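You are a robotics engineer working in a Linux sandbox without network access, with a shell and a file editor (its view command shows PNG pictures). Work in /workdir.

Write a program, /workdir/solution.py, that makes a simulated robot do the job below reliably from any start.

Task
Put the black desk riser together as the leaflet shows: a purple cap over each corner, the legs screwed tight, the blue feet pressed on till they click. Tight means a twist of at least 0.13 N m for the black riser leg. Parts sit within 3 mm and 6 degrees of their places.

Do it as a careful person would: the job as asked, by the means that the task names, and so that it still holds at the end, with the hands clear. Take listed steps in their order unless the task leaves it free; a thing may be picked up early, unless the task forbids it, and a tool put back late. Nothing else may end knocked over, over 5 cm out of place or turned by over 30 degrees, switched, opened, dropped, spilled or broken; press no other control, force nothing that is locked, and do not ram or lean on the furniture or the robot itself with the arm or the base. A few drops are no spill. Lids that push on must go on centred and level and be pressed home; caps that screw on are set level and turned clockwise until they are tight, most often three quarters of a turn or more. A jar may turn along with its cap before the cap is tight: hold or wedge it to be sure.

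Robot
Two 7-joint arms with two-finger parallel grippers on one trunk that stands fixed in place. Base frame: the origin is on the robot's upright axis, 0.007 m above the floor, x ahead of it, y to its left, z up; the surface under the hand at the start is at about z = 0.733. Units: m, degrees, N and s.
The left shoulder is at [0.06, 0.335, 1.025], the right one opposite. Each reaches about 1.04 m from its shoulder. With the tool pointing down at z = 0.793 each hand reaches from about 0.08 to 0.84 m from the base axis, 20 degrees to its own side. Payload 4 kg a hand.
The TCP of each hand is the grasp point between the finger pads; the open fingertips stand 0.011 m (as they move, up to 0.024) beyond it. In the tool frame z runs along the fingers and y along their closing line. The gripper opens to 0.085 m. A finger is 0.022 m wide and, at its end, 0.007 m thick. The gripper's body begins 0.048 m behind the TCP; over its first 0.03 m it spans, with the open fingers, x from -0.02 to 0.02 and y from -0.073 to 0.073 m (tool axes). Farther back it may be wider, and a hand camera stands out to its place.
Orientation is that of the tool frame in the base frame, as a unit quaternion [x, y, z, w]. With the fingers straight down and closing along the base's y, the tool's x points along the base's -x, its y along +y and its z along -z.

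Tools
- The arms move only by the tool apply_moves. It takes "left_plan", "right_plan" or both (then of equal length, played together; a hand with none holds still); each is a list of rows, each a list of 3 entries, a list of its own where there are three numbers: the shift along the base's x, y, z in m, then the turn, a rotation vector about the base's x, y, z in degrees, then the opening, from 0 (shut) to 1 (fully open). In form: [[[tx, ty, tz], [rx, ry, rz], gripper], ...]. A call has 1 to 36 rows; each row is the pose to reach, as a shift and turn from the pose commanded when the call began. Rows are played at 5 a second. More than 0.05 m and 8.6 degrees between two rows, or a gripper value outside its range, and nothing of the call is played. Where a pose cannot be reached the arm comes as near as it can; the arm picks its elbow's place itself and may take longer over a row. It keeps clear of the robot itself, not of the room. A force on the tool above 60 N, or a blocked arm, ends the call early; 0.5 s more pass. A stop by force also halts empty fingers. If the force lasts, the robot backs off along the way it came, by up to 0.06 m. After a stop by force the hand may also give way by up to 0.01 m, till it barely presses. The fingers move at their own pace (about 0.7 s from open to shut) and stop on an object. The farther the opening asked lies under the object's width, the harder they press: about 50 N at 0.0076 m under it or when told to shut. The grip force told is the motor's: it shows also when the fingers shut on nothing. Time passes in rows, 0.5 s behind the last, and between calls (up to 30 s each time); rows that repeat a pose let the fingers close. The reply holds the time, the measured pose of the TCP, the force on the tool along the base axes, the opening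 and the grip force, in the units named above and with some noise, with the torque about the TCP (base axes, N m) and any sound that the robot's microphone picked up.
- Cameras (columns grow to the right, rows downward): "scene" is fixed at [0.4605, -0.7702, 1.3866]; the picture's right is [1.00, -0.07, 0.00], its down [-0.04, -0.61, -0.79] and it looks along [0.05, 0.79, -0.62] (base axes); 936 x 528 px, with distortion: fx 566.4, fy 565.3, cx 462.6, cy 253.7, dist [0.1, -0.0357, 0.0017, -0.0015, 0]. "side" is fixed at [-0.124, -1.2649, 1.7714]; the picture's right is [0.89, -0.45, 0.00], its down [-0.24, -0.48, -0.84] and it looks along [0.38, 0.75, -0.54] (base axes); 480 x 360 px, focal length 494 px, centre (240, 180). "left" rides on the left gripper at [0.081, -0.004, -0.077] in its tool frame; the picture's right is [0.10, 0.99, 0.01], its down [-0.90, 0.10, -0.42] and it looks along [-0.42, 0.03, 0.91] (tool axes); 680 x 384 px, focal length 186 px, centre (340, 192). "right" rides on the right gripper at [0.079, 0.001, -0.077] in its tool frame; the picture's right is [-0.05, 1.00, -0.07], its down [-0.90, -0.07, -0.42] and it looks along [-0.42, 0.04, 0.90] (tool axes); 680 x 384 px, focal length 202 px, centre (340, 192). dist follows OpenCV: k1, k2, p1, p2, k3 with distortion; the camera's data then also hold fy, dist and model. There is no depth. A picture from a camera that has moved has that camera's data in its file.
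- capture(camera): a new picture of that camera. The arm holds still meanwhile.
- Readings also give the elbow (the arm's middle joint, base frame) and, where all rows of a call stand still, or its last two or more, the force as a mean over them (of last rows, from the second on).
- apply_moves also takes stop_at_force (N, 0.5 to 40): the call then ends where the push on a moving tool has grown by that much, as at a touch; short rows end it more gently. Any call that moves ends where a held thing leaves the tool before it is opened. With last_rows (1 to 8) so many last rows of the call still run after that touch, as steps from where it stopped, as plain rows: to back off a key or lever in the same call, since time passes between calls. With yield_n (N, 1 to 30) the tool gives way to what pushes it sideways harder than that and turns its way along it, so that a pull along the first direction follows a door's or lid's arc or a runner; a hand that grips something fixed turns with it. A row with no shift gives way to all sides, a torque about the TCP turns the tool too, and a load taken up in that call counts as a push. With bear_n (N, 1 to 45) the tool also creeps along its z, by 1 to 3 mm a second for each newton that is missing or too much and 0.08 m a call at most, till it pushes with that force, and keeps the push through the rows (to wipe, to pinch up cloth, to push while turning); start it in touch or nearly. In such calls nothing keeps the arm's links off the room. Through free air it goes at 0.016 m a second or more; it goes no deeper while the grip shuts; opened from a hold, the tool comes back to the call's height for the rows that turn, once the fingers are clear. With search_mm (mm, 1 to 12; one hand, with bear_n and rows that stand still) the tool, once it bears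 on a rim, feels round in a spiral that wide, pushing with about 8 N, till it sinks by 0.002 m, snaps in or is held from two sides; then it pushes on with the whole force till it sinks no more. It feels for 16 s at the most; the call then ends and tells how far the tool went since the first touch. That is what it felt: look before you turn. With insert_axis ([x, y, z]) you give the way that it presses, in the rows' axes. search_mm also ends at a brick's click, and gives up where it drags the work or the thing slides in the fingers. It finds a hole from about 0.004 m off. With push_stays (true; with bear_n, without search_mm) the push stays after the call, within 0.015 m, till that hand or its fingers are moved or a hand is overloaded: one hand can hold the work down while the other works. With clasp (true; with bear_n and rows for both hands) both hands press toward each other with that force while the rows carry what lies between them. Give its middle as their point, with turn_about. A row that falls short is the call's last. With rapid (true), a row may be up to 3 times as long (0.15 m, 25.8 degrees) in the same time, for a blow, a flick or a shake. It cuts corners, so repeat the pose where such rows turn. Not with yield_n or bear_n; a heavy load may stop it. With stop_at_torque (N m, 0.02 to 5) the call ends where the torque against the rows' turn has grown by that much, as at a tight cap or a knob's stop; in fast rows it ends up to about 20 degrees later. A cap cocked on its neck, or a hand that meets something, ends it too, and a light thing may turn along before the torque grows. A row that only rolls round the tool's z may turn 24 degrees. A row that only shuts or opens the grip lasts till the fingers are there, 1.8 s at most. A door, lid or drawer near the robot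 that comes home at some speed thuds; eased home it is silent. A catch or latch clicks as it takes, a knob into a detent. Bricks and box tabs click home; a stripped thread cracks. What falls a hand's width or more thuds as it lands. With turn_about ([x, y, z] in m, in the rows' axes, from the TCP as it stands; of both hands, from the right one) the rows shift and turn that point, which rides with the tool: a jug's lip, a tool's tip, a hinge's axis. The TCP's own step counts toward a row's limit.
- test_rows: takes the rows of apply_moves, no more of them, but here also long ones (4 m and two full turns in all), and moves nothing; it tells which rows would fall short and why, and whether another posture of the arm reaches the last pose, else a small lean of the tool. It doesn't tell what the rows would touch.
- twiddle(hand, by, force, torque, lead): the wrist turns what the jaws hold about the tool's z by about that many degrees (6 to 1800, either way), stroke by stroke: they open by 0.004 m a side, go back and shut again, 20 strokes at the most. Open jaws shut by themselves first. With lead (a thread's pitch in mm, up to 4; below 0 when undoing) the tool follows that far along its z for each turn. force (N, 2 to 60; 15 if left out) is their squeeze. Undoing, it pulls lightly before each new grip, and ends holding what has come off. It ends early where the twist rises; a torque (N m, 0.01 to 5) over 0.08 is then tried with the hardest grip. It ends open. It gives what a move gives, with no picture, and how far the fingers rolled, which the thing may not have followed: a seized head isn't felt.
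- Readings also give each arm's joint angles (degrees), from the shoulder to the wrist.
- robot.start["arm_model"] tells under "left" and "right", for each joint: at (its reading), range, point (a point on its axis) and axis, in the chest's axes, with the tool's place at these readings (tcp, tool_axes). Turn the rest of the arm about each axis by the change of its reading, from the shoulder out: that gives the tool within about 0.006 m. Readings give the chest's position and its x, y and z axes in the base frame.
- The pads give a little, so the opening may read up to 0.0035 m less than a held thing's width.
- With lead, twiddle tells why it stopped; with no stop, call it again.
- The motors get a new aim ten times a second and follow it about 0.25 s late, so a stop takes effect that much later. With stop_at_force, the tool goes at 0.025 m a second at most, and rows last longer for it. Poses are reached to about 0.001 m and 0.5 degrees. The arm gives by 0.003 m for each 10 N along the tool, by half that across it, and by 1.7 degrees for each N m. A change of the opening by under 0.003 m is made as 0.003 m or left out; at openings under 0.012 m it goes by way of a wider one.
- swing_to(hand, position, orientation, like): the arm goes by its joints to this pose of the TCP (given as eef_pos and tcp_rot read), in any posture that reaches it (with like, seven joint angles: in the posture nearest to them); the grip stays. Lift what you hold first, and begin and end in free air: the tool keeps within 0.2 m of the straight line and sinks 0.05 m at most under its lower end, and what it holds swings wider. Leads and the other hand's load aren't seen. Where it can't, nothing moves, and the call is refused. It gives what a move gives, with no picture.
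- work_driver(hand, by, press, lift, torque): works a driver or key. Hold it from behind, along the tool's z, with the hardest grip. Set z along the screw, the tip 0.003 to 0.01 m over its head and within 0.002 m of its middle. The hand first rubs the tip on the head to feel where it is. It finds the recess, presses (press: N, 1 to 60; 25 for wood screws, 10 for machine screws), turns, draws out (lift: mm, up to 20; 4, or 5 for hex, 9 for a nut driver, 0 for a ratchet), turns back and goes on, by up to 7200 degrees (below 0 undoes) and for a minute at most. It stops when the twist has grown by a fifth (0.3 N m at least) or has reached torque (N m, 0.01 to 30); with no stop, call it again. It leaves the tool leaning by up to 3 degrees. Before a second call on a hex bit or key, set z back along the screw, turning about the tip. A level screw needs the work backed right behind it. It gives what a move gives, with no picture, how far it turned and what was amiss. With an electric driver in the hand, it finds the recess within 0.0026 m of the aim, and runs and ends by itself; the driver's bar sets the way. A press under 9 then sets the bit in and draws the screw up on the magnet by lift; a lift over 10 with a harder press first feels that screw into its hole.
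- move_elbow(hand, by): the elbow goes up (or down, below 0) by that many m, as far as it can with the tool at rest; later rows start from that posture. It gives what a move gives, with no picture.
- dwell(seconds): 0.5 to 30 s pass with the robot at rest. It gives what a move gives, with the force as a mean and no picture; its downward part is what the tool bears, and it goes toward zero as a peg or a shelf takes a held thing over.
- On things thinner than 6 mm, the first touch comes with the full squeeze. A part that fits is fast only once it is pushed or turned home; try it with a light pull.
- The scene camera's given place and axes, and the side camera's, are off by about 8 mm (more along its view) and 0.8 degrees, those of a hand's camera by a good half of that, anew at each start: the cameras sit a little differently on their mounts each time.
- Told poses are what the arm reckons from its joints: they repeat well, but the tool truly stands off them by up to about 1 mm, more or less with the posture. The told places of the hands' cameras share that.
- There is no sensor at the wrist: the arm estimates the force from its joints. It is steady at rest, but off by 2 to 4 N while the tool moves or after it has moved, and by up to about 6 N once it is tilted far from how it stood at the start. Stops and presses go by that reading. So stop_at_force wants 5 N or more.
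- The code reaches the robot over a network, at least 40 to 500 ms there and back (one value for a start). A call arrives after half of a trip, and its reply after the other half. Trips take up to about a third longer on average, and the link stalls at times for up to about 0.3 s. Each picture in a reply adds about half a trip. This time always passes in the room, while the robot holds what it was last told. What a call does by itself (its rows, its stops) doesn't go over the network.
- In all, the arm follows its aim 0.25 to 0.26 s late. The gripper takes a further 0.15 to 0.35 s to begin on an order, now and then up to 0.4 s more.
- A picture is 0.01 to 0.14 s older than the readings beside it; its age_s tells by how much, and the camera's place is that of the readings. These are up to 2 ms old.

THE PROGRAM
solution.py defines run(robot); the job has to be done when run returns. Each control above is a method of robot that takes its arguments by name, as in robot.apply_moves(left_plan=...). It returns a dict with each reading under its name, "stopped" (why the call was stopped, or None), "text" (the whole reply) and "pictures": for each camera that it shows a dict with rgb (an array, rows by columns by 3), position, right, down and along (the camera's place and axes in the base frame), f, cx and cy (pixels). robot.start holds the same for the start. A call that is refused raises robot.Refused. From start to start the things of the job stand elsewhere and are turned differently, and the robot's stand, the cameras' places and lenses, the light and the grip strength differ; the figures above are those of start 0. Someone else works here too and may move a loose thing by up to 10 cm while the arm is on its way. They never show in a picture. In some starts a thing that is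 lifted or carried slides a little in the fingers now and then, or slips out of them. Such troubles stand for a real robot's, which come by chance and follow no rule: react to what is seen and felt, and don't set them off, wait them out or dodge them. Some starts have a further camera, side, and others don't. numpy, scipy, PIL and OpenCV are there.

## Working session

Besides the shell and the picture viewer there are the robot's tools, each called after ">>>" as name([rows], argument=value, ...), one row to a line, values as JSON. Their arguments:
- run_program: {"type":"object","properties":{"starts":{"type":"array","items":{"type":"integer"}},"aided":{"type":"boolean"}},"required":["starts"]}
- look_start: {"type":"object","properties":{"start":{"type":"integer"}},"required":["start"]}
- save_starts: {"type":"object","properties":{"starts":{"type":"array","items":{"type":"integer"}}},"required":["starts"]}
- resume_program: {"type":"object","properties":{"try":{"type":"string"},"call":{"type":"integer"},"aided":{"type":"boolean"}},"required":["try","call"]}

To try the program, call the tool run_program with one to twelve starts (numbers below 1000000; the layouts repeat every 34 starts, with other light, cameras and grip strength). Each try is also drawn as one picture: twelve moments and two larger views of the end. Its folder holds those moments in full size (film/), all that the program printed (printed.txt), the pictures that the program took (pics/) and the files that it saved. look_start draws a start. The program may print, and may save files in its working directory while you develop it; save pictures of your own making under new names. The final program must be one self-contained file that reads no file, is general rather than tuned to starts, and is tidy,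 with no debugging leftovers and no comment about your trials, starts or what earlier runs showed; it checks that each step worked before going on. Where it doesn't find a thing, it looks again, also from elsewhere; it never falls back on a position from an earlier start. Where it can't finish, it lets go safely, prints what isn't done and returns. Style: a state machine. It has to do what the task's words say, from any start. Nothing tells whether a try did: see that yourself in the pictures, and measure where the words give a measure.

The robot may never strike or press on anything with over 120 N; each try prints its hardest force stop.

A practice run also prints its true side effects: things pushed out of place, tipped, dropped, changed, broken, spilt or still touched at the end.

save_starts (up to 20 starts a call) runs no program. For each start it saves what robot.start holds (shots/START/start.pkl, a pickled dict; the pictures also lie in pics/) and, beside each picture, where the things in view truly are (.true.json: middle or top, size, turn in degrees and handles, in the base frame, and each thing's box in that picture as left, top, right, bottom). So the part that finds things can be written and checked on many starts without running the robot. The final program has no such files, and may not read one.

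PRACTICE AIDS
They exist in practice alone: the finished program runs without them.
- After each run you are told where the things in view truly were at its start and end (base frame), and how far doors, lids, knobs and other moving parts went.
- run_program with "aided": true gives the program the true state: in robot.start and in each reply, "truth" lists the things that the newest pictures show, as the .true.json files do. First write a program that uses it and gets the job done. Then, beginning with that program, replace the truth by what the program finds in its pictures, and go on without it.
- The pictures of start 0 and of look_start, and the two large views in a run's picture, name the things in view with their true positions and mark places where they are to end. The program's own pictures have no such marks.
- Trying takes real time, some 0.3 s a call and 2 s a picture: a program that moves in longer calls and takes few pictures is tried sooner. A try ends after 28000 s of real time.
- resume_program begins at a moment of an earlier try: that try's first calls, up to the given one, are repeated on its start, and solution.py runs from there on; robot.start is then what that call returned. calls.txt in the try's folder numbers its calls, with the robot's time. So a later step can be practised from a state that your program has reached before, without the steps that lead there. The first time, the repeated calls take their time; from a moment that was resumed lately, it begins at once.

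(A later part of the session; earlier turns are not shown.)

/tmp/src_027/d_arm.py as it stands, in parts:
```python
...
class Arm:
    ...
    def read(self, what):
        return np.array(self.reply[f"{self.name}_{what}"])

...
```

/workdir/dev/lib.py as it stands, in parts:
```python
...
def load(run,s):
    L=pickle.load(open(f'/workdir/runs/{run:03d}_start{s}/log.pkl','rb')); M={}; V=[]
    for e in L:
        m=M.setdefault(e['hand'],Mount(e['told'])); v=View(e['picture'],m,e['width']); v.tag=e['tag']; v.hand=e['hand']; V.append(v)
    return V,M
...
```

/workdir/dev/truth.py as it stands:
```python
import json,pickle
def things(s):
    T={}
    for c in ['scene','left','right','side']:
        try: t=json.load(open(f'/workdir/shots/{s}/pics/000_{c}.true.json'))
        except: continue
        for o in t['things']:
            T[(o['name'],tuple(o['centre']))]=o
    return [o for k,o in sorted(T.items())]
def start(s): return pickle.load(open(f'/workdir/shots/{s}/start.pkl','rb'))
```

>>> run_program(starts=[2056,2052,2059,2060,2061,2062,2063,2064,2065,2069,2070,2073])

```text
start 2056: the program ran to its end; ended at 1399 s after 789 calls; force stops 0; side effects: none; picture: runs/027_start2056/film.png
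truly, at the start (base frame, m): black riser top middle [0.54, 0.129, 0.758], turned -73.0 degrees; purple corner cap middle [0.455, 0.565, 0.761], turned -21.0 degrees; purple corner cap middle [0.334, 0.143, 0.761], turned 127.0 degrees; purple corner cap middle [0.265, 0.454, 0.755], turned 87.0 degrees; purple corner cap middle [0.613, 0.403, 0.761], turned -68.0 degrees; black riser leg middle [0.579, -0.105, 0.814], turned -103.0 degrees; blue foot middle [0.368, 0.554, 0.759], turned 69.0 degrees; black riser leg middle [0.589, -0.19, 0.814], turned 176.0 degrees; blue foot middle [0.285, 0.367, 0.76], turned 95.0 degrees; black riser leg middle [0.513, -0.113, 0.814], turned -94.0 degrees; blue foot middle [0.493, -0.238, 0.768], turned 44.0 degrees; black riser leg middle [0.531, -0.189, 0.814], turned 133.0 degrees; blue foot middle [0.37, -0.06, 0.759], turned -39.0 degrees; corner cap board middle [0.441, 0.416, 0.762], turned -83.0 degrees; leg board middle [0.532, -0.161, 0.756], turned -80.0 degrees
truly, at the end (base frame, m): black riser top middle [0.548, 0.128, 0.758], turned -73.0 degrees; purple corner cap middle [0.659, 0.029, 0.762], turned -73.0 degrees; purple corner cap middle [0.584, 0.274, 0.762], turned 17.0 degrees; purple corner cap middle [0.436, 0.229, 0.762], turned 107.0 degrees; purple corner cap middle [0.511, -0.017, 0.762], turned -163.0 degrees; black riser leg middle [0.582, 0.267, 0.82], turned 14.0 degrees; blue foot middle [0.582, 0.267, 0.871], turned 117.0 degrees; black riser leg middle [0.443, 0.225, 0.82], turned 21.0 degrees; blue foot middle [0.653, 0.032, 0.871], turned -172.0 degrees; black riser leg middle [0.653, 0.032, 0.82], turned -39.0 degrees; blue foot middle [0.514, -0.011, 0.871], turned 59.0 degrees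; black riser leg middle [0.514, -0.011, 0.82], turned -168.0 degrees; blue foot middle [0.443, 0.225, 0.871], turned -111.0 degrees; corner cap board middle [0.441, 0.416, 0.762], turned -83.0 degrees
pick_up: the cap is not between the fingers
The cap slipped out of the fingers.
The riser is assembled.

start 2052: the program ran to its end; ended at 1667 s after 849 calls; force stops 0; side effects: none; picture: runs/027_start2052/film.png
truly, at the start (base frame, m): black riser top middle [0.699, 0.154, 0.741], turned -78.0 degrees; purple corner cap middle [0.473, 0.503, 0.748], turned -71.0 degrees; purple corner cap middle [0.449, 0.378, 0.753], turned -13.0 degrees; purple corner cap middle [0.567, 0.483, 0.754], turned 92.0 degrees; purple corner cap middle [0.659, 0.345, 0.753], turned -165.0 degrees; black riser leg middle [0.805, -0.137, 0.794], turned 155.0 degrees; blue foot middle [0.734, 0.529, 0.742], turned 35.0 degrees; black riser leg middle [0.849, -0.225, 0.794], turned 2.0 degrees; blue foot middle [0.779, 0.421, 0.742], turned 57.0 degrees; black riser leg middle [0.747, -0.117, 0.794], turned 61.0 degrees; blue foot middle [0.583, -0.293, 0.742], turned 143.0 degrees; black riser leg middle [0.757, -0.207, 0.794], turned -107.0 degrees; blue foot middle [0.698, -0.277, 0.75], turned 179.0 degrees; corner cap board middle [0.572, 0.402, 0.745], turned -79.0 degrees
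truly, at the end (base frame, m): black riser top middle [0.698, 0.148, 0.741], turned -78.0 degrees; purple corner cap middle [0.652, 0.013, 0.744], turned -168.0 degrees; purple corner cap middle [0.6, 0.252, 0.744], turned 103.0 degrees; purple corner cap middle [0.745, 0.284, 0.744], turned 13.0 degrees; purple corner cap middle [0.797, 0.044, 0.744], turned -76.0 degrees; black riser leg middle [0.605, 0.249, 0.8], turned 23.0 degrees; blue foot middle [0.741, 0.279, 0.849], turned 47.0 degrees; black riser leg middle [0.741, 0.279, 0.8], turned -101.0 degrees; blue foot middle [0.792, 0.048, 0.849], turned 54.0 degrees; black riser leg middle [0.655, 0.018, 0.8], turned -83.0 degrees; blue foot middle [0.655, 0.018, 0.849], turned -172.0 degrees; black riser leg middle [0.792, 0.048, 0.8], turned 138.0 degrees; blue foot middle [0.605, 0.249, 0.849], turned -80.0 degrees
carry: the left arm was stopped in row 6 (left hand): the held thing left the tool; the commanded pose is now the measured one
The cap slipped out of the fingers.
carry: the left arm was stopped in row 6 (left hand): the held thing left the tool; the commanded pose is now the measured one
The cap slipped out of the fingers.
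The riser is assembled.

start 2059: the program ran to its end; ended at 1581 s after 804 calls; force stops 0; side effects: none; picture: runs/027_start2059/film.png
truly, at the start (base frame, m): black riser top middle [0.647, 0.234, 0.753], turned -54.0 degrees; purple corner cap middle [0.46, 0.473, 0.764], turned -47.0 degrees; purple corner cap middle [0.754, 0.531, 0.755], turned -44.0 degrees; purple corner cap middle [0.602, 0.587, 0.764], turned -75.0 degrees; purple corner cap middle [0.692, 0.647, 0.755], turned -47.0 degrees; black riser leg middle [0.768, 0.022, 0.804], turned 45.0 degrees; blue foot middle [0.537, 0.662, 0.754], turned 115.0 degrees; black riser leg middle [0.775, -0.081, 0.804], turned 3.0 degrees; blue foot middle [0.428, 0.585, 0.762], turned -73.0 degrees; black riser leg middle [0.683, -0.011, 0.804], turned 88.0 degrees; blue foot middle [0.511, 0.032, 0.754], turned 176.0 degrees; black riser leg middle [0.703, -0.118, 0.804], turned -82.0 degrees; blue foot middle [0.516, -0.02, 0.754], turned -79.0 degrees; corner cap board middle [0.566, 0.522, 0.756], turned -76.0 degrees
truly, at the end (base frame, m): black riser top middle [0.661, 0.224, 0.753], turned -58.0 degrees; purple corner cap middle [0.658, 0.363, 0.756], turned 32.0 degrees; purple corner cap middle [0.536, 0.286, 0.756], turned 122.0 degrees; purple corner cap middle [0.785, 0.163, 0.756], turned -58.0 degrees; purple corner cap middle [0.664, 0.086, 0.756], turned -149.0 degrees; black riser leg middle [0.657, 0.356, 0.81], turned 14.0 degrees; blue foot middle [0.665, 0.092, 0.857], turned 145.0 degrees; black riser leg middle [0.543, 0.284, 0.81], turned 32.0 degrees; blue foot middle [0.657, 0.356, 0.857], turned -41.0 degrees; black riser leg middle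 [0.779, 0.164, 0.81], turned 98.0 degrees; blue foot middle [0.543, 0.284, 0.857], turned -137.0 degrees; black riser leg middle [0.665, 0.092, 0.81], turned -65.0 degrees; blue foot middle [0.779, 0.164, 0.857], turned -48.0 degrees
The riser is assembled.

start 2060: the program ran to its end; ended at 1376 s after 751 calls; force stops 0; side effects: none; picture: runs/027_start2060/film.png
truly, at the start (base frame, m): black riser top middle [0.539, -0.161, 0.747], turned -103.0 degrees; purple corner cap middle [0.536, 0.242, 0.757], turned -145.0 degrees; purple corner cap middle [0.41, 0.092, 0.748], turned -59.0 degrees; purple corner cap middle [0.638, 0.277, 0.749], turned 100.0 degrees; purple corner cap middle [0.589, 0.078, 0.759], turned -141.0 degrees; black riser leg middle [0.569, -0.422, 0.799], turned 161.0 degrees; blue foot middle [0.456, 0.186, 0.756], turned 144.0 degrees; black riser leg middle [0.56, -0.525, 0.799], turned 173.0 degrees; blue foot middle [0.67, 0.027, 0.756], turned 124.0 degrees; black riser leg middle [0.533, -0.402, 0.799], turned -27.0 degrees; blue foot middle [0.362, -0.039, 0.747], turned -137.0 degrees; black riser leg middle [0.471, -0.5, 0.799], turned 78.0 degrees; blue foot middle [0.326, -0.304, 0.747], turned 160.0 degrees; leg board middle [0.514, -0.445, 0.744], turned -108.0 degrees; corner cap board middle [0.584, 0.134, 0.749], turned -101.0 degrees; riser leaflet middle [0.855, -0.208, 0.868], turned -104.0 degrees
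truly, at the end (base frame, m): black riser top middle [0.538, -0.159, 0.747], turned -103.0 degrees; purple corner cap middle [0.493, -0.025, 0.75], turned 76.0 degrees; purple corner cap middle [0.44, -0.259, 0.75], turned 165.0 degrees; purple corner cap middle [0.635, -0.058, 0.75], turned -13.0 degrees; purple corner cap middle [0.582, -0.292, 0.75], turned -103.0 degrees; black riser leg middle [0.497, -0.031, 0.804], turned -79.0 degrees; blue foot middle [0.497, -0.031, 0.852], turned 40.0 degrees; black riser leg middle [0.446, -0.256, 0.804], turned -37.0 degrees; blue foot middle [0.446, -0.256, 0.852], turned 21.0 degrees; black riser leg middle [0.579, -0.286, 0.804], turned 80.0 degrees; blue foot middle [0.63, -0.061, 0.852], turned -150.0 degrees; black riser leg middle [0.63, -0.061, 0.804], turned -162.0 degrees; blue foot middle [0.579, -0.286, 0.852], turned -108.0 degrees
The riser is assembled.

start 2061: the program ran to its end; ended at 1539 s after 749 calls; force stops 0; side effects: none; picture: runs/027_start2061/film.png
truly, at the start (base frame, m): black riser top middle [0.543, 0.031, 0.744], turned -89.0 degrees; purple corner cap middle [0.452, 0.449, 0.75], turned -37.0 degrees; purple corner cap middle [0.384, 0.321, 0.756], turned -45.0 degrees; purple corner cap middle [0.706, 0.423, 0.746], turned 141.0 degrees; purple corner cap middle [0.698, 0.306, 0.746], turned -30.0 degrees; black riser leg middle [0.659, -0.2, 0.803], turned 68.0 degrees; blue foot middle [0.625, 0.507, 0.744], turned 164.0 degrees; black riser leg middle [0.646, -0.331, 0.803], turned -27.0 degrees; blue foot middle [0.627, 0.256, 0.754], turned -176.0 degrees; black riser leg middle [0.567, -0.218, 0.803], turned -14.0 degrees; blue foot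 middle [0.368, -0.271, 0.744], turned 119.0 degrees; black riser leg middle [0.596, -0.319, 0.803], turned 131.0 degrees; blue foot middle [0.643, -0.37, 0.754], turned 9.0 degrees; corner cap board middle [0.52, 0.333, 0.746], turned -80.0 degrees; leg board middle [0.575, -0.278, 0.741], turned -79.0 degrees; riser leaflet middle [0.858, 0.015, 0.864], turned -94.0 degrees
truly, at the end (base frame, m): black riser top middle [0.544, 0.032, 0.744], turned -88.0 degrees; purple corner cap middle [0.624, 0.173, 0.748], turned 1.0 degrees; purple corner cap middle [0.465, -0.107, 0.748], turned -179.0 degrees; purple corner cap middle [0.631, -0.103, 0.748], turned -89.0 degrees; purple corner cap middle [0.457, 0.167, 0.748], turned 91.0 degrees; black riser leg middle [0.47, -0.102, 0.81], turned -148.0 degrees; blue foot middle [0.463, 0.162, 0.865], turned 135.0 degrees; black riser leg middle [0.619, 0.167, 0.81], turned 147.0 degrees; blue foot middle [0.619, 0.167, 0.865], turned 152.0 degrees; black riser leg middle [0.626, -0.097, 0.81], turned 58.0 degrees; blue foot middle [0.626, -0.097, 0.865], turned -147.0 degrees; black riser leg middle [0.463, 0.162, 0.81], turned -101.0 degrees; blue foot middle [0.47, -0.102, 0.865], turned 9.0 degrees
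A foot is not where it was.
The riser is assembled.

start 2062: the program ran to its end; ended at 1094 s after 676 calls; force stops 0; side effects: none; picture: runs/027_start2062/film.png
truly, at the start (base frame, m): black riser top middle [0.577, 0.163, 0.758], turned -83.0 degrees; purple corner cap middle [0.352, 0.257, 0.76], turned -14.0 degrees; purple corner cap middle [0.632, 0.497, 0.766], turned -117.0 degrees; purple corner cap middle [0.601, 0.403, 0.77], turned -15.0 degrees; purple corner cap middle [0.39, 0.136, 0.76], turned 160.0 degrees; black riser leg middle [0.695, -0.103, 0.813], turned -126.0 degrees; blue foot middle [0.435, 0.342, 0.768], turned 168.0 degrees; black riser leg middle [0.687, -0.235, 0.813], turned 103.0 degrees; blue foot middle [0.414, 0.565, 0.758], turned 169.0 degrees; black riser leg middle [0.621, -0.126, 0.813], turned -65.0 degrees; blue foot middle [0.546, -0.078, 0.767], turned -17.0 degrees; black riser leg middle [0.591, -0.223, 0.813], turned -37.0 degrees; blue foot middle [0.493, -0.198, 0.767], turned -65.0 degrees; corner cap board middle [0.468, 0.439, 0.762], turned -79.0 degrees; leg board middle [0.62, -0.151, 0.756], turned -101.0 degrees
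truly, at the end (base frame, m): black riser top middle [0.577, 0.162, 0.758], turned -83.0 degrees; purple corner cap middle [0.638, 0.297, 0.761], turned 7.0 degrees; purple corner cap middle [0.669, 0.045, 0.761], turned -83.0 degrees; purple corner cap middle [0.486, 0.279, 0.761], turned 98.0 degrees; purple corner cap middle [0.516, 0.026, 0.761], turned -173.0 degrees; black riser leg middle [0.635, 0.292, 0.819], turned 175.0 degrees; blue foot middle [0.635, 0.292, 0.87], turned 177.0 degrees; black riser leg middle [0.491, 0.275, 0.819], turned 15.0 degrees; blue foot middle [0.491, 0.275, 0.87], turned 85.0 degrees; black riser leg middle [0.663, 0.049, 0.819], turned 150.0 degrees; blue foot middle [0.52, 0.032, 0.87], turned -10.0 degrees; black riser leg middle [0.52, 0.032, 0.819], turned -109.0 degrees; blue foot middle [0.663, 0.049, 0.87], turned -118.0 degrees; corner cap board middle [0.468, 0.439, 0.762], turned -79.0 degrees
The riser is assembled.

start 2063: the program ran to its end; ended at 1712 s after 921 calls; force stops 0; side effects: none; picture: runs/027_start2063/film.png
truly, at the start (base frame, m): black riser top middle [0.637, 0.055, 0.754], turned -74.0 degrees; purple corner cap middle [0.409, 0.432, 0.757], turned 88.0 degrees; purple corner cap middle [0.439, 0.173, 0.757], turned 18.0 degrees; purple corner cap middle [0.543, 0.461, 0.761], turned 95.0 degrees; purple corner cap middle [0.646, 0.471, 0.761], turned 125.0 degrees; black riser leg middle [0.708, -0.238, 0.81], turned 176.0 degrees; blue foot middle [0.397, 0.285, 0.755], turned 73.0 degrees; black riser leg middle [0.73, -0.307, 0.81], turned -166.0 degrees; blue foot middle [0.475, 0.321, 0.764], turned -180.0 degrees; black riser leg middle [0.616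, -0.225, 0.81], turned 23.0 degrees; blue foot middle [0.467, 0.002, 0.755], turned 152.0 degrees; black riser leg middle [0.627, -0.364, 0.81], turned -55.0 degrees; blue foot middle [0.812, -0.27, 0.755], turned -112.0 degrees; corner cap board middle [0.556, 0.338, 0.757], turned -78.0 degrees
truly, at the end (base frame, m): black riser top middle [0.643, 0.055, 0.754], turned -75.0 degrees; purple corner cap middle [0.534, 0.158, 0.758], turned 105.0 degrees; purple corner cap middle [0.685, 0.2, 0.758], turned 15.0 degrees; purple corner cap middle [0.602, -0.09, 0.758], turned -164.0 degrees; purple corner cap middle [0.752, -0.05, 0.758], turned -75.0 degrees; black riser leg middle [0.746, -0.046, 0.816], turned -65.0 degrees; blue foot middle [0.54, 0.155, 0.868], turned -1.0 degrees; black riser leg middle [0.681, 0.194, 0.816], turned 8.0 degrees; blue foot middle [0.681, 0.194, 0.868], turned -165.0 degrees; black riser leg middle [0.605, -0.085, 0.816], turned -176.0 degrees; blue foot middle [0.605, -0.085, 0.868], turned 166.0 degrees; black riser leg middle [0.54, 0.155, 0.816], turned 92.0 degrees; blue foot middle [0.746, -0.046, 0.868], turned -112.0 degrees
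find_top: the left arm was stopped in row 3 (left hand): the arm was blocked (upper arm on something outside); the commanded pose is now the measured one
A cap is not where it was.
insert: the cap does not go on
The riser is assembled.

start 2064: the program ran to its end; ended at 1451 s after 758 calls; force stops 0; side effects: none; picture: runs/027_start2064/film.png
truly, at the start (base frame, m): black riser top middle [0.663, -0.028, 0.754], turned -109.0 degrees; purple corner cap middle [0.598, 0.366, 0.766], turned -120.0 degrees; purple corner cap middle [0.777, 0.357, 0.766], turned 155.0 degrees; purple corner cap middle [0.514, 0.052, 0.757], turned -88.0 degrees; purple corner cap middle [0.677, 0.232, 0.768], turned -120.0 degrees; black riser leg middle [0.772, -0.242, 0.807], turned -84.0 degrees; blue foot middle [0.484, 0.159, 0.755], turned -48.0 degrees; black riser leg middle [0.759, -0.37, 0.807], turned -81.0 degrees; blue foot middle [0.506, 0.33, 0.764], turned 17.0 degrees; black riser leg middle [0.661, -0.263, 0.807], turned -106.0 degrees; blue foot middle [0.503, -0.428, 0.755], turned -4.0 degrees; black riser leg middle [0.717, -0.369, 0.807], turned -68.0 degrees; blue foot middle [0.527, -0.034, 0.755], turned 127.0 degrees; corner cap board middle [0.651, 0.284, 0.758], turned -80.0 degrees; leg board middle [0.701, -0.32, 0.752], turned -77.0 degrees
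truly, at the end (base frame, m): black riser top middle [0.663, -0.027, 0.754], turned -110.0 degrees; purple corner cap middle [0.554, -0.114, 0.758], turned 160.0 degrees; purple corner cap middle [0.691, -0.165, 0.758], turned -111.0 degrees; purple corner cap middle [0.774, 0.061, 0.758], turned -21.0 degrees; purple corner cap middle [0.637, 0.111, 0.758], turned 70.0 degrees; black riser leg middle [0.767, 0.058, 0.812], turned 74.0 degrees; blue foot middle [0.559, -0.112, 0.86], turned -67.0 degrees; black riser leg middle [0.639, 0.105, 0.812], turned 142.0 degrees; blue foot middle [0.639, 0.105, 0.86], turned -94.0 degrees; black riser leg middle [0.688, -0.159, 0.812], turned 147.0 degrees; blue foot middle [0.688, -0.159, 0.86], turned 66.0 degrees; black riser leg middle [0.559, -0.112, 0.812], turned 63.0 degrees; blue foot middle [0.767, 0.058, 0.86], turned 107.0 degrees
The riser is assembled.

start 2065: the program ran to its end; ended at 1221 s after 732 calls; force stops 0; side effects: none; picture: runs/027_start2065/film.png
truly, at the start (base frame, m): black riser top middle [0.607, 0.067, 0.754], turned -83.0 degrees; purple corner cap middle [0.404, 0.108, 0.757], turned -26.0 degrees; purple corner cap middle [0.372, 0.294, 0.761], turned -79.0 degrees; purple corner cap middle [0.442, 0.408, 0.766], turned 36.0 degrees; purple corner cap middle [0.619, 0.302, 0.765], turned -158.0 degrees; black riser leg middle [0.662, -0.151, 0.81], turned -101.0 degrees; blue foot middle [0.749, 0.355, 0.755], turned -63.0 degrees; black riser leg middle [0.661, -0.278, 0.81], turned -125.0 degrees; blue foot middle [0.486, 0.497, 0.755], turned -65.0 degrees; black riser leg middle [0.559, -0.171, 0.81], turned -103.0 degrees; blue foot middle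 [0.461, -0.372, 0.755], turned 43.0 degrees; black riser leg middle [0.594, -0.313, 0.81], turned 67.0 degrees; blue foot middle [0.429, -0.154, 0.755], turned -79.0 degrees; corner cap board middle [0.526, 0.341, 0.756], turned -79.0 degrees; leg board middle [0.595, -0.235, 0.752], turned -74.0 degrees
truly, at the end (base frame, m): black riser top middle [0.609, 0.062, 0.754], turned -84.0 degrees; purple corner cap middle [0.545, -0.075, 0.758], turned -173.0 degrees; purple corner cap middle [0.671, 0.2, 0.758], turned 6.0 degrees; purple corner cap middle [0.517, 0.182, 0.758], turned 96.0 degrees; purple corner cap middle [0.701, -0.057, 0.758], turned -83.0 degrees; black riser leg middle [0.667, 0.194, 0.816], turned -14.0 degrees; blue foot middle [0.522, 0.177, 0.868], turned -147.0 degrees; black riser leg middle [0.522, 0.177, 0.816], turned -63.0 degrees; blue foot middle [0.667, 0.194, 0.868], turned -59.0 degrees; black riser leg middle [0.55, -0.069, 0.816], turned -102.0 degrees; blue foot middle [0.695, -0.053, 0.868], turned 109.0 degrees; black riser leg middle [0.695, -0.053, 0.816], turned 98.0 degrees; blue foot middle [0.55, -0.069, 0.868], turned -73.0 degrees; corner cap board middle [0.526, 0.341, 0.756], turned -79.0 degrees
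The riser is assembled.

start 2069: the program ran to its end; ended at 1328 s after 685 calls; force stops 0; side effects: none; picture: runs/027_start2069/film.png
truly, at the start (base frame, m): black riser top middle [0.683, -0.039, 0.757], turned -82.0 degrees; purple corner cap middle [0.513, 0.317, 0.759], turned 123.0 degrees; purple corner cap middle [0.757, 0.395, 0.762], turned 158.0 degrees; purple corner cap middle [0.718, 0.293, 0.768], turned -2.0 degrees; purple corner cap middle [0.504, 0.189, 0.759], turned 176.0 degrees; black riser leg middle [0.736, -0.291, 0.814], turned 110.0 degrees; blue foot middle [0.631, 0.145, 0.766], turned 92.0 degrees; black riser leg middle [0.752, -0.401, 0.814], turned -49.0 degrees; blue foot middle [0.864, -0.05, 0.757], turned -71.0 degrees; black riser leg middle [0.639, -0.297, 0.814], turned -107.0 degrees; blue foot middle [0.697, -0.303, 0.767], turned -54.0 degrees; black riser leg middle [0.658, -0.368, 0.814], turned -95.0 degrees; blue foot middle [0.526, -0.255, 0.767], turned -17.0 degrees; corner cap board middle [0.668, 0.248, 0.759], turned -80.0 degrees; leg board middle [0.673, -0.341, 0.754], turned -82.0 degrees
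truly, at the end (base frame, m): black riser top middle [0.683, -0.038, 0.757], turned -82.0 degrees; purple corner cap middle [0.584, 0.081, 0.76], turned 99.0 degrees; purple corner cap middle [0.688, -0.048, 0.772], turned -121.0 degrees; purple corner cap middle [0.623, -0.181, 0.76], turned -172.0 degrees; purple corner cap middle [0.743, 0.106, 0.76], turned 11.0 degrees; black riser leg middle [0.736, -0.291, 0.814], turned 110.0 degrees; blue foot middle [0.631, 0.145, 0.766], turned 92.0 degrees; black riser leg middle [0.752, -0.401, 0.814], turned -49.0 degrees; blue foot middle [0.864, -0.05, 0.757], turned -71.0 degrees; black riser leg middle [0.639, -0.297, 0.814], turned -107.0 degrees; blue foot middle [0.697, -0.303, 0.767], turned -54.0 degrees; black riser leg middle [0.658, -0.368, 0.814], turned -95.0 degrees; blue foot middle [0.526, -0.255, 0.767], turned -17.0 degrees
pick_up: the cap is not between the fingers
The cap slipped out of the fingers.
carry: the right arm was stopped in row 1 (right hand): the held thing left the tool; the commanded pose is now the measured one
The cap slipped out of the fingers.
pick_up: the fingers miss the cap
pick_up: the fingers miss the cap
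pick_up: the fingers miss the cap
pick_up: the fingers miss the cap
pick_up: the fingers miss the cap
pick_up: the fingers miss the cap
pick_up: the fingers miss the cap
pick_up: the fingers miss the cap
pick_up: the fingers miss the cap
pick_up: the fingers miss the cap
pick_up: the fingers miss the cap
pick_up: the fingers miss the cap
pick_up: the fingers miss the cap
pick_up: the fingers miss the cap
pick_up: the fingers miss the cap
A cap is not where it was.
pick_up: the fingers miss the cap
Not done: 1 corner(s) without a cap; 4 corner(s) without a leg; 4 corner(s) without a foot

start 2070: the program ran to its end; ended at 1249 s after 710 calls; force stops 0; side effects: none; picture: runs/027_start2070/film.png
truly, at the start (base frame, m): black riser top middle [0.598, 0.0, 0.749], turned -93.0 degrees; purple corner cap middle [0.626, 0.444, 0.751], turned -68.0 degrees; purple corner cap middle [0.442, 0.047, 0.751], turned -18.0 degrees; purple corner cap middle [0.483, 0.432, 0.751], turned -95.0 degrees; purple corner cap middle [0.788, 0.269, 0.751], turned -144.0 degrees; black riser leg middle [0.667, -0.237, 0.807], turned 146.0 degrees; blue foot middle [0.652, 0.202, 0.758], turned 4.0 degrees; black riser leg middle [0.65, -0.341, 0.807], turned -80.0 degrees; blue foot middle [0.757, 0.056, 0.749], turned 12.0 degrees; black riser leg middle [0.572, -0.236, 0.807], turned 32.0 degrees; blue foot middle [0.411, -0.08, 0.749], turned -78.0 degrees; black riser leg middle [0.567, -0.366, 0.807], turned -31.0 degrees; blue foot middle [0.505, -0.203, 0.759], turned -36.0 degrees; leg board middle [0.59, -0.3, 0.746], turned -94.0 degrees; corner cap board middle [0.605, 0.29, 0.751], turned -93.0 degrees
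truly, at the end (base frame, m): black riser top middle [0.596, 0.0, 0.749], turned -93.0 degrees; purple corner cap middle [0.685, 0.132, 0.752], turned -3.0 degrees; purple corner cap middle [0.507, -0.132, 0.752], turned 179.0 degrees; purple corner cap middle [0.52, 0.139, 0.752], turned 87.0 degrees; purple corner cap middle [0.672, -0.141, 0.752], turned -92.0 degrees; black riser leg middle [0.68, 0.127, 0.814], turned -47.0 degrees; blue foot middle [0.525, 0.134, 0.868], turned -74.0 degrees; black riser leg middle [0.525, 0.134, 0.814], turned 58.0 degrees; blue foot middle [0.513, -0.127, 0.868], turned 6.0 degrees; black riser leg middle [0.667, -0.134, 0.814], turned 113.0 degrees; blue foot middle [0.68, 0.127, 0.868], turned -96.0 degrees; black riser leg middle [0.513, -0.127, 0.814], turned 48.0 degrees; blue foot middle [0.667, -0.134, 0.868], turned 21.0 degrees
pick_up: the cap is not between the fingers
The cap slipped out of the fingers.
The riser is assembled.

start 2073: the program ran to its end; ended at 1165 s after 683 calls; force stops 0; side effects: none; picture: runs/027_start2073/film.png
truly, at the start (base frame, m): black riser top middle [0.555, 0.204, 0.743], turned -66.0 degrees; purple corner cap middle [0.362, 0.586, 0.754], turned 39.0 degrees; purple corner cap middle [0.45, 0.498, 0.754], turned 5.0 degrees; purple corner cap middle [0.653, 0.447, 0.748], turned -2.0 degrees; purple corner cap middle [0.657, 0.564, 0.75], turned -115.0 degrees; black riser leg middle [0.671, -0.045, 0.801], turned 153.0 degrees; blue foot middle [0.452, 0.599, 0.752], turned -148.0 degrees; black riser leg middle [0.675, -0.114, 0.801], turned -79.0 degrees; blue foot middle [0.384, 0.236, 0.743], turned -30.0 degrees; black riser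 leg middle [0.557, -0.052, 0.801], turned -11.0 degrees; blue foot middle [0.625, -0.233, 0.743], turned 31.0 degrees; black riser leg middle [0.61, -0.128, 0.801], turned 4.0 degrees; blue foot middle [0.393, 0.089, 0.743], turned 122.0 degrees; corner cap board middle [0.494, 0.527, 0.745], turned -77.0 degrees; leg board middle [0.601, -0.099, 0.74], turned -71.0 degrees
truly, at the end (base frame, m): black riser top middle [0.557, 0.205, 0.743], turned -66.0 degrees; purple corner cap middle [0.686, 0.114, 0.746], turned -65.0 degrees; purple corner cap middle [0.427, 0.297, 0.746], turned 113.0 degrees; purple corner cap middle [0.579, 0.361, 0.746], turned 23.0 degrees; purple corner cap middle [0.536, 0.049, 0.746], turned -157.0 degrees; black riser leg middle [0.575, 0.355, 0.808], turned 26.0 degrees; blue foot middle [0.679, 0.117, 0.861], turned 146.0 degrees; black riser leg middle [0.538, 0.055, 0.808], turned -132.0 degrees; blue foot middle [0.575, 0.355, 0.861], turned 113.0 degrees; black riser leg middle [0.679, 0.117, 0.808], turned 169.0 degrees; blue foot middle [0.435, 0.294, 0.861], turned 100.0 degrees; black riser leg middle [0.435, 0.294, 0.808], turned -19.0 degrees; blue foot middle [0.538, 0.055, 0.861], turned 145.0 degrees
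The riser is assembled.
```

```bash
cd /workdir && n=$(grep -n "held thing left" runs/027_start2069/dev.txt | head -1 | cut -d: -f1); sed -n "$((n-14)),$((n+75))p" runs/027_start2069/dev.txt | grep -v "elbow\|stock leg\|stock foot" | cut -c1-150; ls runs/027_start2069 runs/027_start2069/film
```

```text
    gap 0.7 off [ 0.5 -0.2] F [-1.9 -0.2  0.4]
release cap call 141 t 257 real 258
verify cap call 144 t 261 real 263
    top moved [-0.1  0.5 -0.1] -0.1
    refine 1 q0.84 [ 0.3 -0.2  0.8] 
    seat 
choose cap call 146 t 264 real 265
inspect cap call 146 t 264 real 265
    recognise q0.86 [761.8 396.1 758.1] tilt 29 
    plan 7.3 left corner None pitch 30 pick [689.5  -6.1  68.3  18.1] place [630.2 -36.   55.7 -96.4]
approach cap call 151 t 273 real 273
    refine 1 q0.88 [0.4 0.5 0.4] 
    refine 3 q0.87 [-0.   0.  -0.2] 
pick_up cap call 157 t 283 real 281
      ! apply_moves ['stopped in row 3 (left hand): the held thing left the tool; the commanded pose is now the measured one']
   TROUBLE Trouble('the cap is not between the fingers')
recover cap call 159 t 287 real 286
    top moved [1.  0.1 0.1] 0.1
search cap call 165 t 296 real 294
    stock cap [749.2 391.7 759.2] q0.86 tilt 30
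choose cap call 184 t 329 real 323
inspect cap call 184 t 329 real 323
    recognise q0.91 [750.5 392.6 758.1] tilt 28 
    plan 6.9 left corner None pitch 30 pick [696.    2.   73.3  50.4] place [573.9 -41.7  42.5 -93.7]
approach cap call 191 t 346 real 338
    refine 1 q0.92 [0.2 0.4 0.8] 
    refine 3 q0.91 [0.  0.  0.1] 
pick_up cap call 199 t 360 real 349
    width 29.1 of 28.5 49.6 [ -0.9  66.   15.9  36.  -13.4  78.  -44.1]
carry cap call 201 t 363 real 353
align cap call 205 t 372 real 365
    held q0.85 [ 0.4 -0.2  0.1] [-0.   0.   0.1] 
    top moved [0.1 0.8 0.1] -0.0
set_down cap call 209 t 377 real 371
inspect cap call 213 t 384 real 380
    recognise q0.81 [628.3   0.8 770.5] tilt 0 
    plan 0.1 right corner 0 pitch 10 pick [661.1  11.   66.6  92.4] place [691.8  -4.2  63.6 -23.9]
approach cap call 218 t 390 real 388
    refine 1 q0.81 [ 1.8 -1.  -2. ] 
    refine 3 q0.76 [ 0.4  0.3 -0.4] 
pick_up cap call 230 t 416 real 408
    width 28.8 of 28.5 49.9 [23.3 60.1 -4.8 47.7 -6.4 73.8 90.2]
carry cap call 232 t 419 real 414
      ! apply_moves ['stopped in row 1 (right hand): the held thing left the tool; the commanded pose is now the measured one']
   TROUBLE Trouble('the right arm was stopped in row 1 (right hand): the held thing left the tool; the commanded pose is now the measured one')
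recover cap call 235 t 425 real 423
    top moved [-0.5 -0.2  0.1] -0.1
search cap call 240 t 432 real 430
    stock cap [ 653.9 -107.1  782.5] q0.67 tilt 28
choose cap call 261 t 466 real 466
inspect cap call 261 t 466 real 466
    recognise q0.77 [ 654.6 -104.9  782.4] tilt 2 
    plan 0.7 right corner 0 pitch 10 pick [ 683.    -4.5   79.3 -138.4] place [692.6   4.9  64.1  28. ]
approach cap call 266 t 480 real 479
    refine 1 q0.73 [1.3 0.9 0.9] 
    refine 3 q0.67 [ 0.2 -0.1  0.6] 
pick_up cap call 280 t 510 real 503
   TROUBLE Trouble('the fingers miss the cap')
recover cap call 281 t 512 real 504
    top moved [-0.3  0.5  0.1] 0.0
choose cap call 289 t 524 real 517
inspect cap call 289 t 524 real 517
    recognise q0.74 [ 655.5 -106.4  787.1] tilt 3 
    plan 0.7 right corner 0 pitch 10 pick [695.8   7.5  85.1 -24.9] place [709.2  -8.5  72.3 123.5]
approach cap call 293 t 530 real 525
    refine 1 q0.76 [ 4.8 -1.1  3.1] 
runs/027_start2069:
calls.txt
dev.txt
ev.pkl
film
film.png
pics
printed.txt
solution.py
trace.pkl

runs/027_start2069/film:
00_0s.png
01_41s.png
02_87s.png
03_146s.png
04_209s.png
05_294s.png
06_460s.png
07_638s.png
08_786s.png
09_923s.png
10_1142s.png
11_1328s.png
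```

```bash
cd /workdir && head -30 runs/027_start2063/dev.txt | grep -v "elbow\|stock" | cut -c1-300; grep -l "was blocked" runs/0*/dev.txt; cat > /tmp/t.py <<'EOF'
exec(open('/workdir/dev/lib.py').read())
np.set_printoptions(precision=3)
T=pickle.load(open('/workdir/runs/027_start2063/trace.pkl','rb'))
i=[k for k,r in enumerate(T) if r['stopped'] and 'blocked' in r['stopped']][0]
for r in T[max(0,i-4):i+5]:
    print(r['call'],r['name'],r['left_eef_pos'],r['left_joint angles'],r['left_elbow'],r['left_ft_force'],r['right_elbow'])
import json
for f in glob.glob('/workdir/runs/027_start2063/pics/000_s*.json'): print(f,json.load(open(f))['position'])
EOF
python3 /tmp/t.py
```

```text
find_top  call 0 t 0 real 0
      ! swing_to ['the left upper arm leant on something, up to 18 N', 'stopped (left hand): the arm was blocked (upper arm on something outside); the commanded pose is now the measured one']
      ! apply_moves ['the left upper arm leant on something, up to 37 N', 'stopped in row 3 (left hand): the arm was blocked (upper arm on something outside); the commanded pose is now the measured one']
   TROUBLE Trouble('the left arm was stopped in row 3 (left hand): the arm was blocked (upper arm on something outside); the commanded pose is now the measured one')
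recover  call 5 t 13 real 11
      ! apply_moves ['the left upper arm leant on something, up to 10 N']
      ! apply_moves ['the left upper arm leant on something, up to 10 N']
find_top  call 8 t 17 real 15
choose  call 65 t 96 real 97
inspect cap call 65 t 96 real 97
    recognise q0.87 [413.7 427.1 753.5] tilt 1 
runs/013_start0/dev.txt
runs/018_start23/dev.txt
runs/018_start26/dev.txt
runs/020_start8/dev.txt
runs/024_start32/dev.txt
runs/025_start2072/dev.txt
runs/027_start2052/dev.txt
runs/027_start2063/dev.txt
3 swing_to [0.4561, 0.2978, 1.0743] [130.1, -43.3, 78.1, 90.1, 42.7, 96.8, 125.9] [0.2509, 0.54, 1.3349] [0.7, -1.8, 0.6] [0.0909, -0.3531, 1.4441]
4 swing_to [0.4561, 0.2978, 1.0741] [130.2, -43.3, 78.1, 90.1, 42.7, 96.8, 125.9] [0.2509, 0.54, 1.3349] [0.7, -1.9, 0.6] [-0.0642, -0.338, 1.427]
5 apply_moves [0.4434, 0.2981, 1.076] [127.6, -40.4, 78.5, 92.0, 40.1, 94.8, 117.7] [0.232, 0.536, 1.3491] [1.7, -0.9, 0.7] [-0.0628, -0.3381, 1.4271]
6 apply_moves [0.4434, 0.2981, 1.0761] [127.6, -40.4, 78.5, 92.0, 40.1, 94.8, 117.7] [0.232, 0.536, 1.3491] [1.8, -0.9, 0.8] [-0.0639, -0.3381, 1.4269]
7 apply_moves [0.4435, 0.2993, 1.1315] [128.6, -37.5, 76.9, 82.7, 38.0, 102.6, 120.9] [0.2249, 0.52, 1.3621] [0.1, 1.0, 0.7] [-0.063, -0.338, 1.4268]
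/workdir/runs/027_start2063/pics/000_scene.json [0.5044, -0.6195, 1.7673]
/workdir/runs/027_start2063/pics/000_side.json [-0.0376, 0.2955, 1.7368]
```

```bash
cd /workdir && grep -H "leant\|was blocked" runs/0*/dev.txt | sed 's/; the commanded pose is now the measured one//; s#/dev.txt:##' | cut -c1-230
```

```text
runs/013_start0      ! apply_moves ["left joints allow a turn about the tool's z of: [270.0, -160.0]", 'the left upper arm leant on something, up to 33 N', 'stops so far: 1', 'stopped in row 17 (left hand): the arm was blocked (up
runs/013_start0   TROUBLE Trouble('the left arm was stopped in row 17 (left hand): the arm was blocked (upper arm on something outside)')
runs/013_start0      ! apply_moves ["left joints allow a turn about the tool's z of: [270.0, -170.0]", 'the left upper arm leant on something, up to 41 N', 'stops so far: 2', 'stopped in row 3 (left hand): the arm was blocked (upp
runs/013_start0   TROUBLE Trouble('the left arm was stopped in row 3 (left hand): the arm was blocked (upper arm on something outside)')
runs/013_start0      ! apply_moves ["left joints allow a turn about the tool's z of: [260.0, -170.0]", 'the left upper arm leant on something, up to 16 N', 'stops so far: 3', 'stopped in row 4 (left hand): the arm was blocked (upp
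runs/013_start0   TROUBLE Trouble('the left arm was stopped in row 4 (left hand): the arm was blocked (upper arm on something outside)')
runs/013_start0      ! apply_moves ["left joints allow a turn about the tool's z of: [260.0, -180.0]", 'the left upper arm leant on something, up to 27 N', 'stops so far: 3']
runs/018_start23      ! apply_moves ['the left upper arm leant on something, up to 23 N', 'stops so far: 1', 'stopped in row 4 (left hand): the arm was blocked (upper arm on something outside)']
runs/018_start23   TROUBLE Trouble('the left arm was stopped in row 4 (left hand): the arm was blocked (upper arm on something outside)')
runs/018_start23      ! apply_moves ['the left upper arm leant on something, up to 8 N', 'stops so far: 1']
runs/018_start26      ! apply_moves ['stops so far: 1', 'stopped in row 3 (right hand): the arm was blocked']
runs/018_start26      ! apply_moves ['stops so far: 2', 'stopped in row 3 (right hand): the arm was blocked']
runs/018_start26      ! apply_moves ['stops so far: 3', 'stopped in row 3 (right hand): the arm was blocked']
runs/018_start26      ! apply_moves ['stops so far: 4', 'stopped in row 3 (right hand): the arm was blocked']
runs/018_start26      ! apply_moves ['stops so far: 5', 'stopped in row 3 (right hand): the arm was blocked']
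runs/018_start26      ! apply_moves ['stops so far: 6', 'stopped in row 3 (right hand): the arm was blocked']
runs/018_start26      ! apply_moves ['stops so far: 7', 'stopped in row 3 (right hand): the arm was blocked']
runs/020_start8      ! apply_moves ['the left upper arm leant on something, up to 70 N', 'hardest press of base, trunk or arm so far: 68 N', 'stopped in row 18 (left hand): the arm was blocked (upper arm on something outside)']
runs/020_start8   TROUBLE Trouble('the left arm was stopped in row 18 (left hand): the arm was blocked (upper arm on something outside)')
runs/020_start8<run_path>.Trouble: the left arm was stopped in row 18 (left hand): the arm was blocked (upper arm on something outside)
runs/024_start32      ! apply_moves ['heard: snap', 'stopped in row 3 (left hand): the arm was blocked']
runs/025_start2072      ! apply_moves ['heard: snap', 'stopped in row 3 (left hand): the arm was blocked']
runs/027_start2052      ! apply_moves ['heard: snap', 'stopped in row 3 (left hand): the arm was blocked']
runs/027_start2063      ! swing_to ['the left upper arm leant on something, up to 18 N', 'stopped (left hand): the arm was blocked (upper arm on something outside)']
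runs/027_start2063      ! apply_moves ['the left upper arm leant on something, up to 37 N', 'stopped in row 3 (left hand): the arm was blocked (upper arm on something outside)']
runs/027_start2063   TROUBLE Trouble('the left arm was stopped in row 3 (left hand): the arm was blocked (upper arm on something outside)')
runs/027_start2063      ! apply_moves ['the left upper arm leant on something, up to 10 N']
runs/027_start2063      ! apply_moves ['the left upper arm leant on something, up to 10 N']
```

View /workdir/runs/027_start2063/film.png

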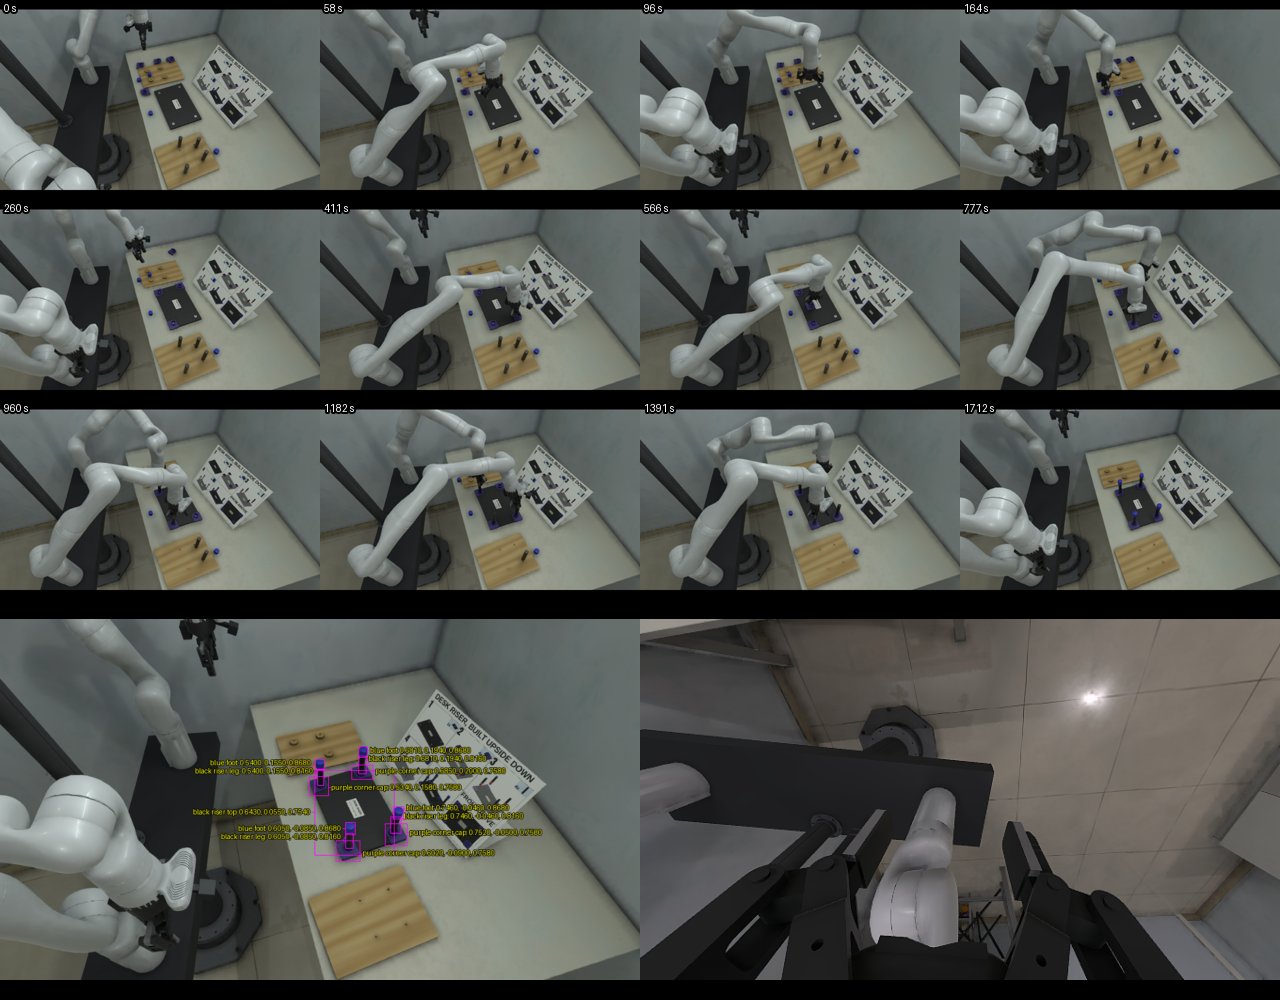

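>>> save_starts(starts=[2063,3063,3064,3065,3066,3067,3068,3069,3070,3071,3072,3073,3074,3075,3076,3077,3078,3083,3117,3151])

```text
shots/2063: start.pkl, pics/000_scene.true.json, pics/000_right.true.json, pics/000_left.true.json, pics/000_side.true.json
shots/3063: start.pkl, pics/000_scene.true.json, pics/000_right.true.json, pics/000_left.true.json, pics/000_side.true.json
shots/3064: start.pkl, pics/000_scene.true.json, pics/000_right.true.json, pics/000_left.true.json, pics/000_side.true.json
shots/3065: start.pkl, pics/000_scene.true.json, pics/000_right.true.json, pics/000_left.true.json, pics/000_side.true.json
shots/3066: start.pkl, pics/000_scene.true.json, pics/000_right.true.json, pics/000_left.true.json, pics/000_side.true.json
shots/3067: start.pkl, pics/000_scene.true.json, pics/000_right.true.json, pics/000_left.true.json, pics/000_side.true.json
shots/3068: start.pkl, pics/000_scene.true.json, pics/000_right.true.json, pics/000_left.true.json, pics/000_side.true.json
shots/3069: start.pkl, pics/000_scene.true.json, pics/000_right.true.json, pics/000_left.true.json, pics/000_side.true.json
shots/3070: start.pkl, pics/000_scene.true.json, pics/000_right.true.json, pics/000_left.true.json, pics/000_side.true.json
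shots/3071: start.pkl, pics/000_scene.true.json, pics/000_right.true.json, pics/000_left.true.json, pics/000_side.true.json
shots/3072: start.pkl, pics/000_scene.true.json, pics/000_right.true.json, pics/000_left.true.json, pics/000_side.true.json
shots/3073: start.pkl, pics/000_scene.true.json, pics/000_right.true.json, pics/000_left.true.json, pics/000_side.true.json
shots/3074: start.pkl, pics/000_scene.true.json, pics/000_right.true.json, pics/000_left.true.json, pics/000_side.true.json
shots/3075: start.pkl, pics/000_scene.true.json, pics/000_right.true.json, pics/000_left.true.json, pics/000_side.true.json
shots/3076: start.pkl, pics/000_scene.true.json, pics/000_right.true.json, pics/000_left.true.json, pics/000_side.true.json
shots/3077: start.pkl, pics/000_scene.true.json, pics/000_right.true.json, pics/000_left.true.json, pics/000_side.true.json
shots/3078: start.pkl, pics/000_scene.true.json, pics/000_right.true.json, pics/000_left.true.json, pics/000_side.true.json
shots/3083: start.pkl, pics/000_scene.true.json, pics/000_right.true.json, pics/000_left.true.json, pics/000_side.true.json
shots/3117: start.pkl, pics/000_scene.true.json, pics/000_right.true.json, pics/000_left.true.json, pics/000_side.true.json
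shots/3151: start.pkl, pics/000_scene.true.json, pics/000_right.true.json, pics/000_left.true.json, pics/000_side.true.json
```

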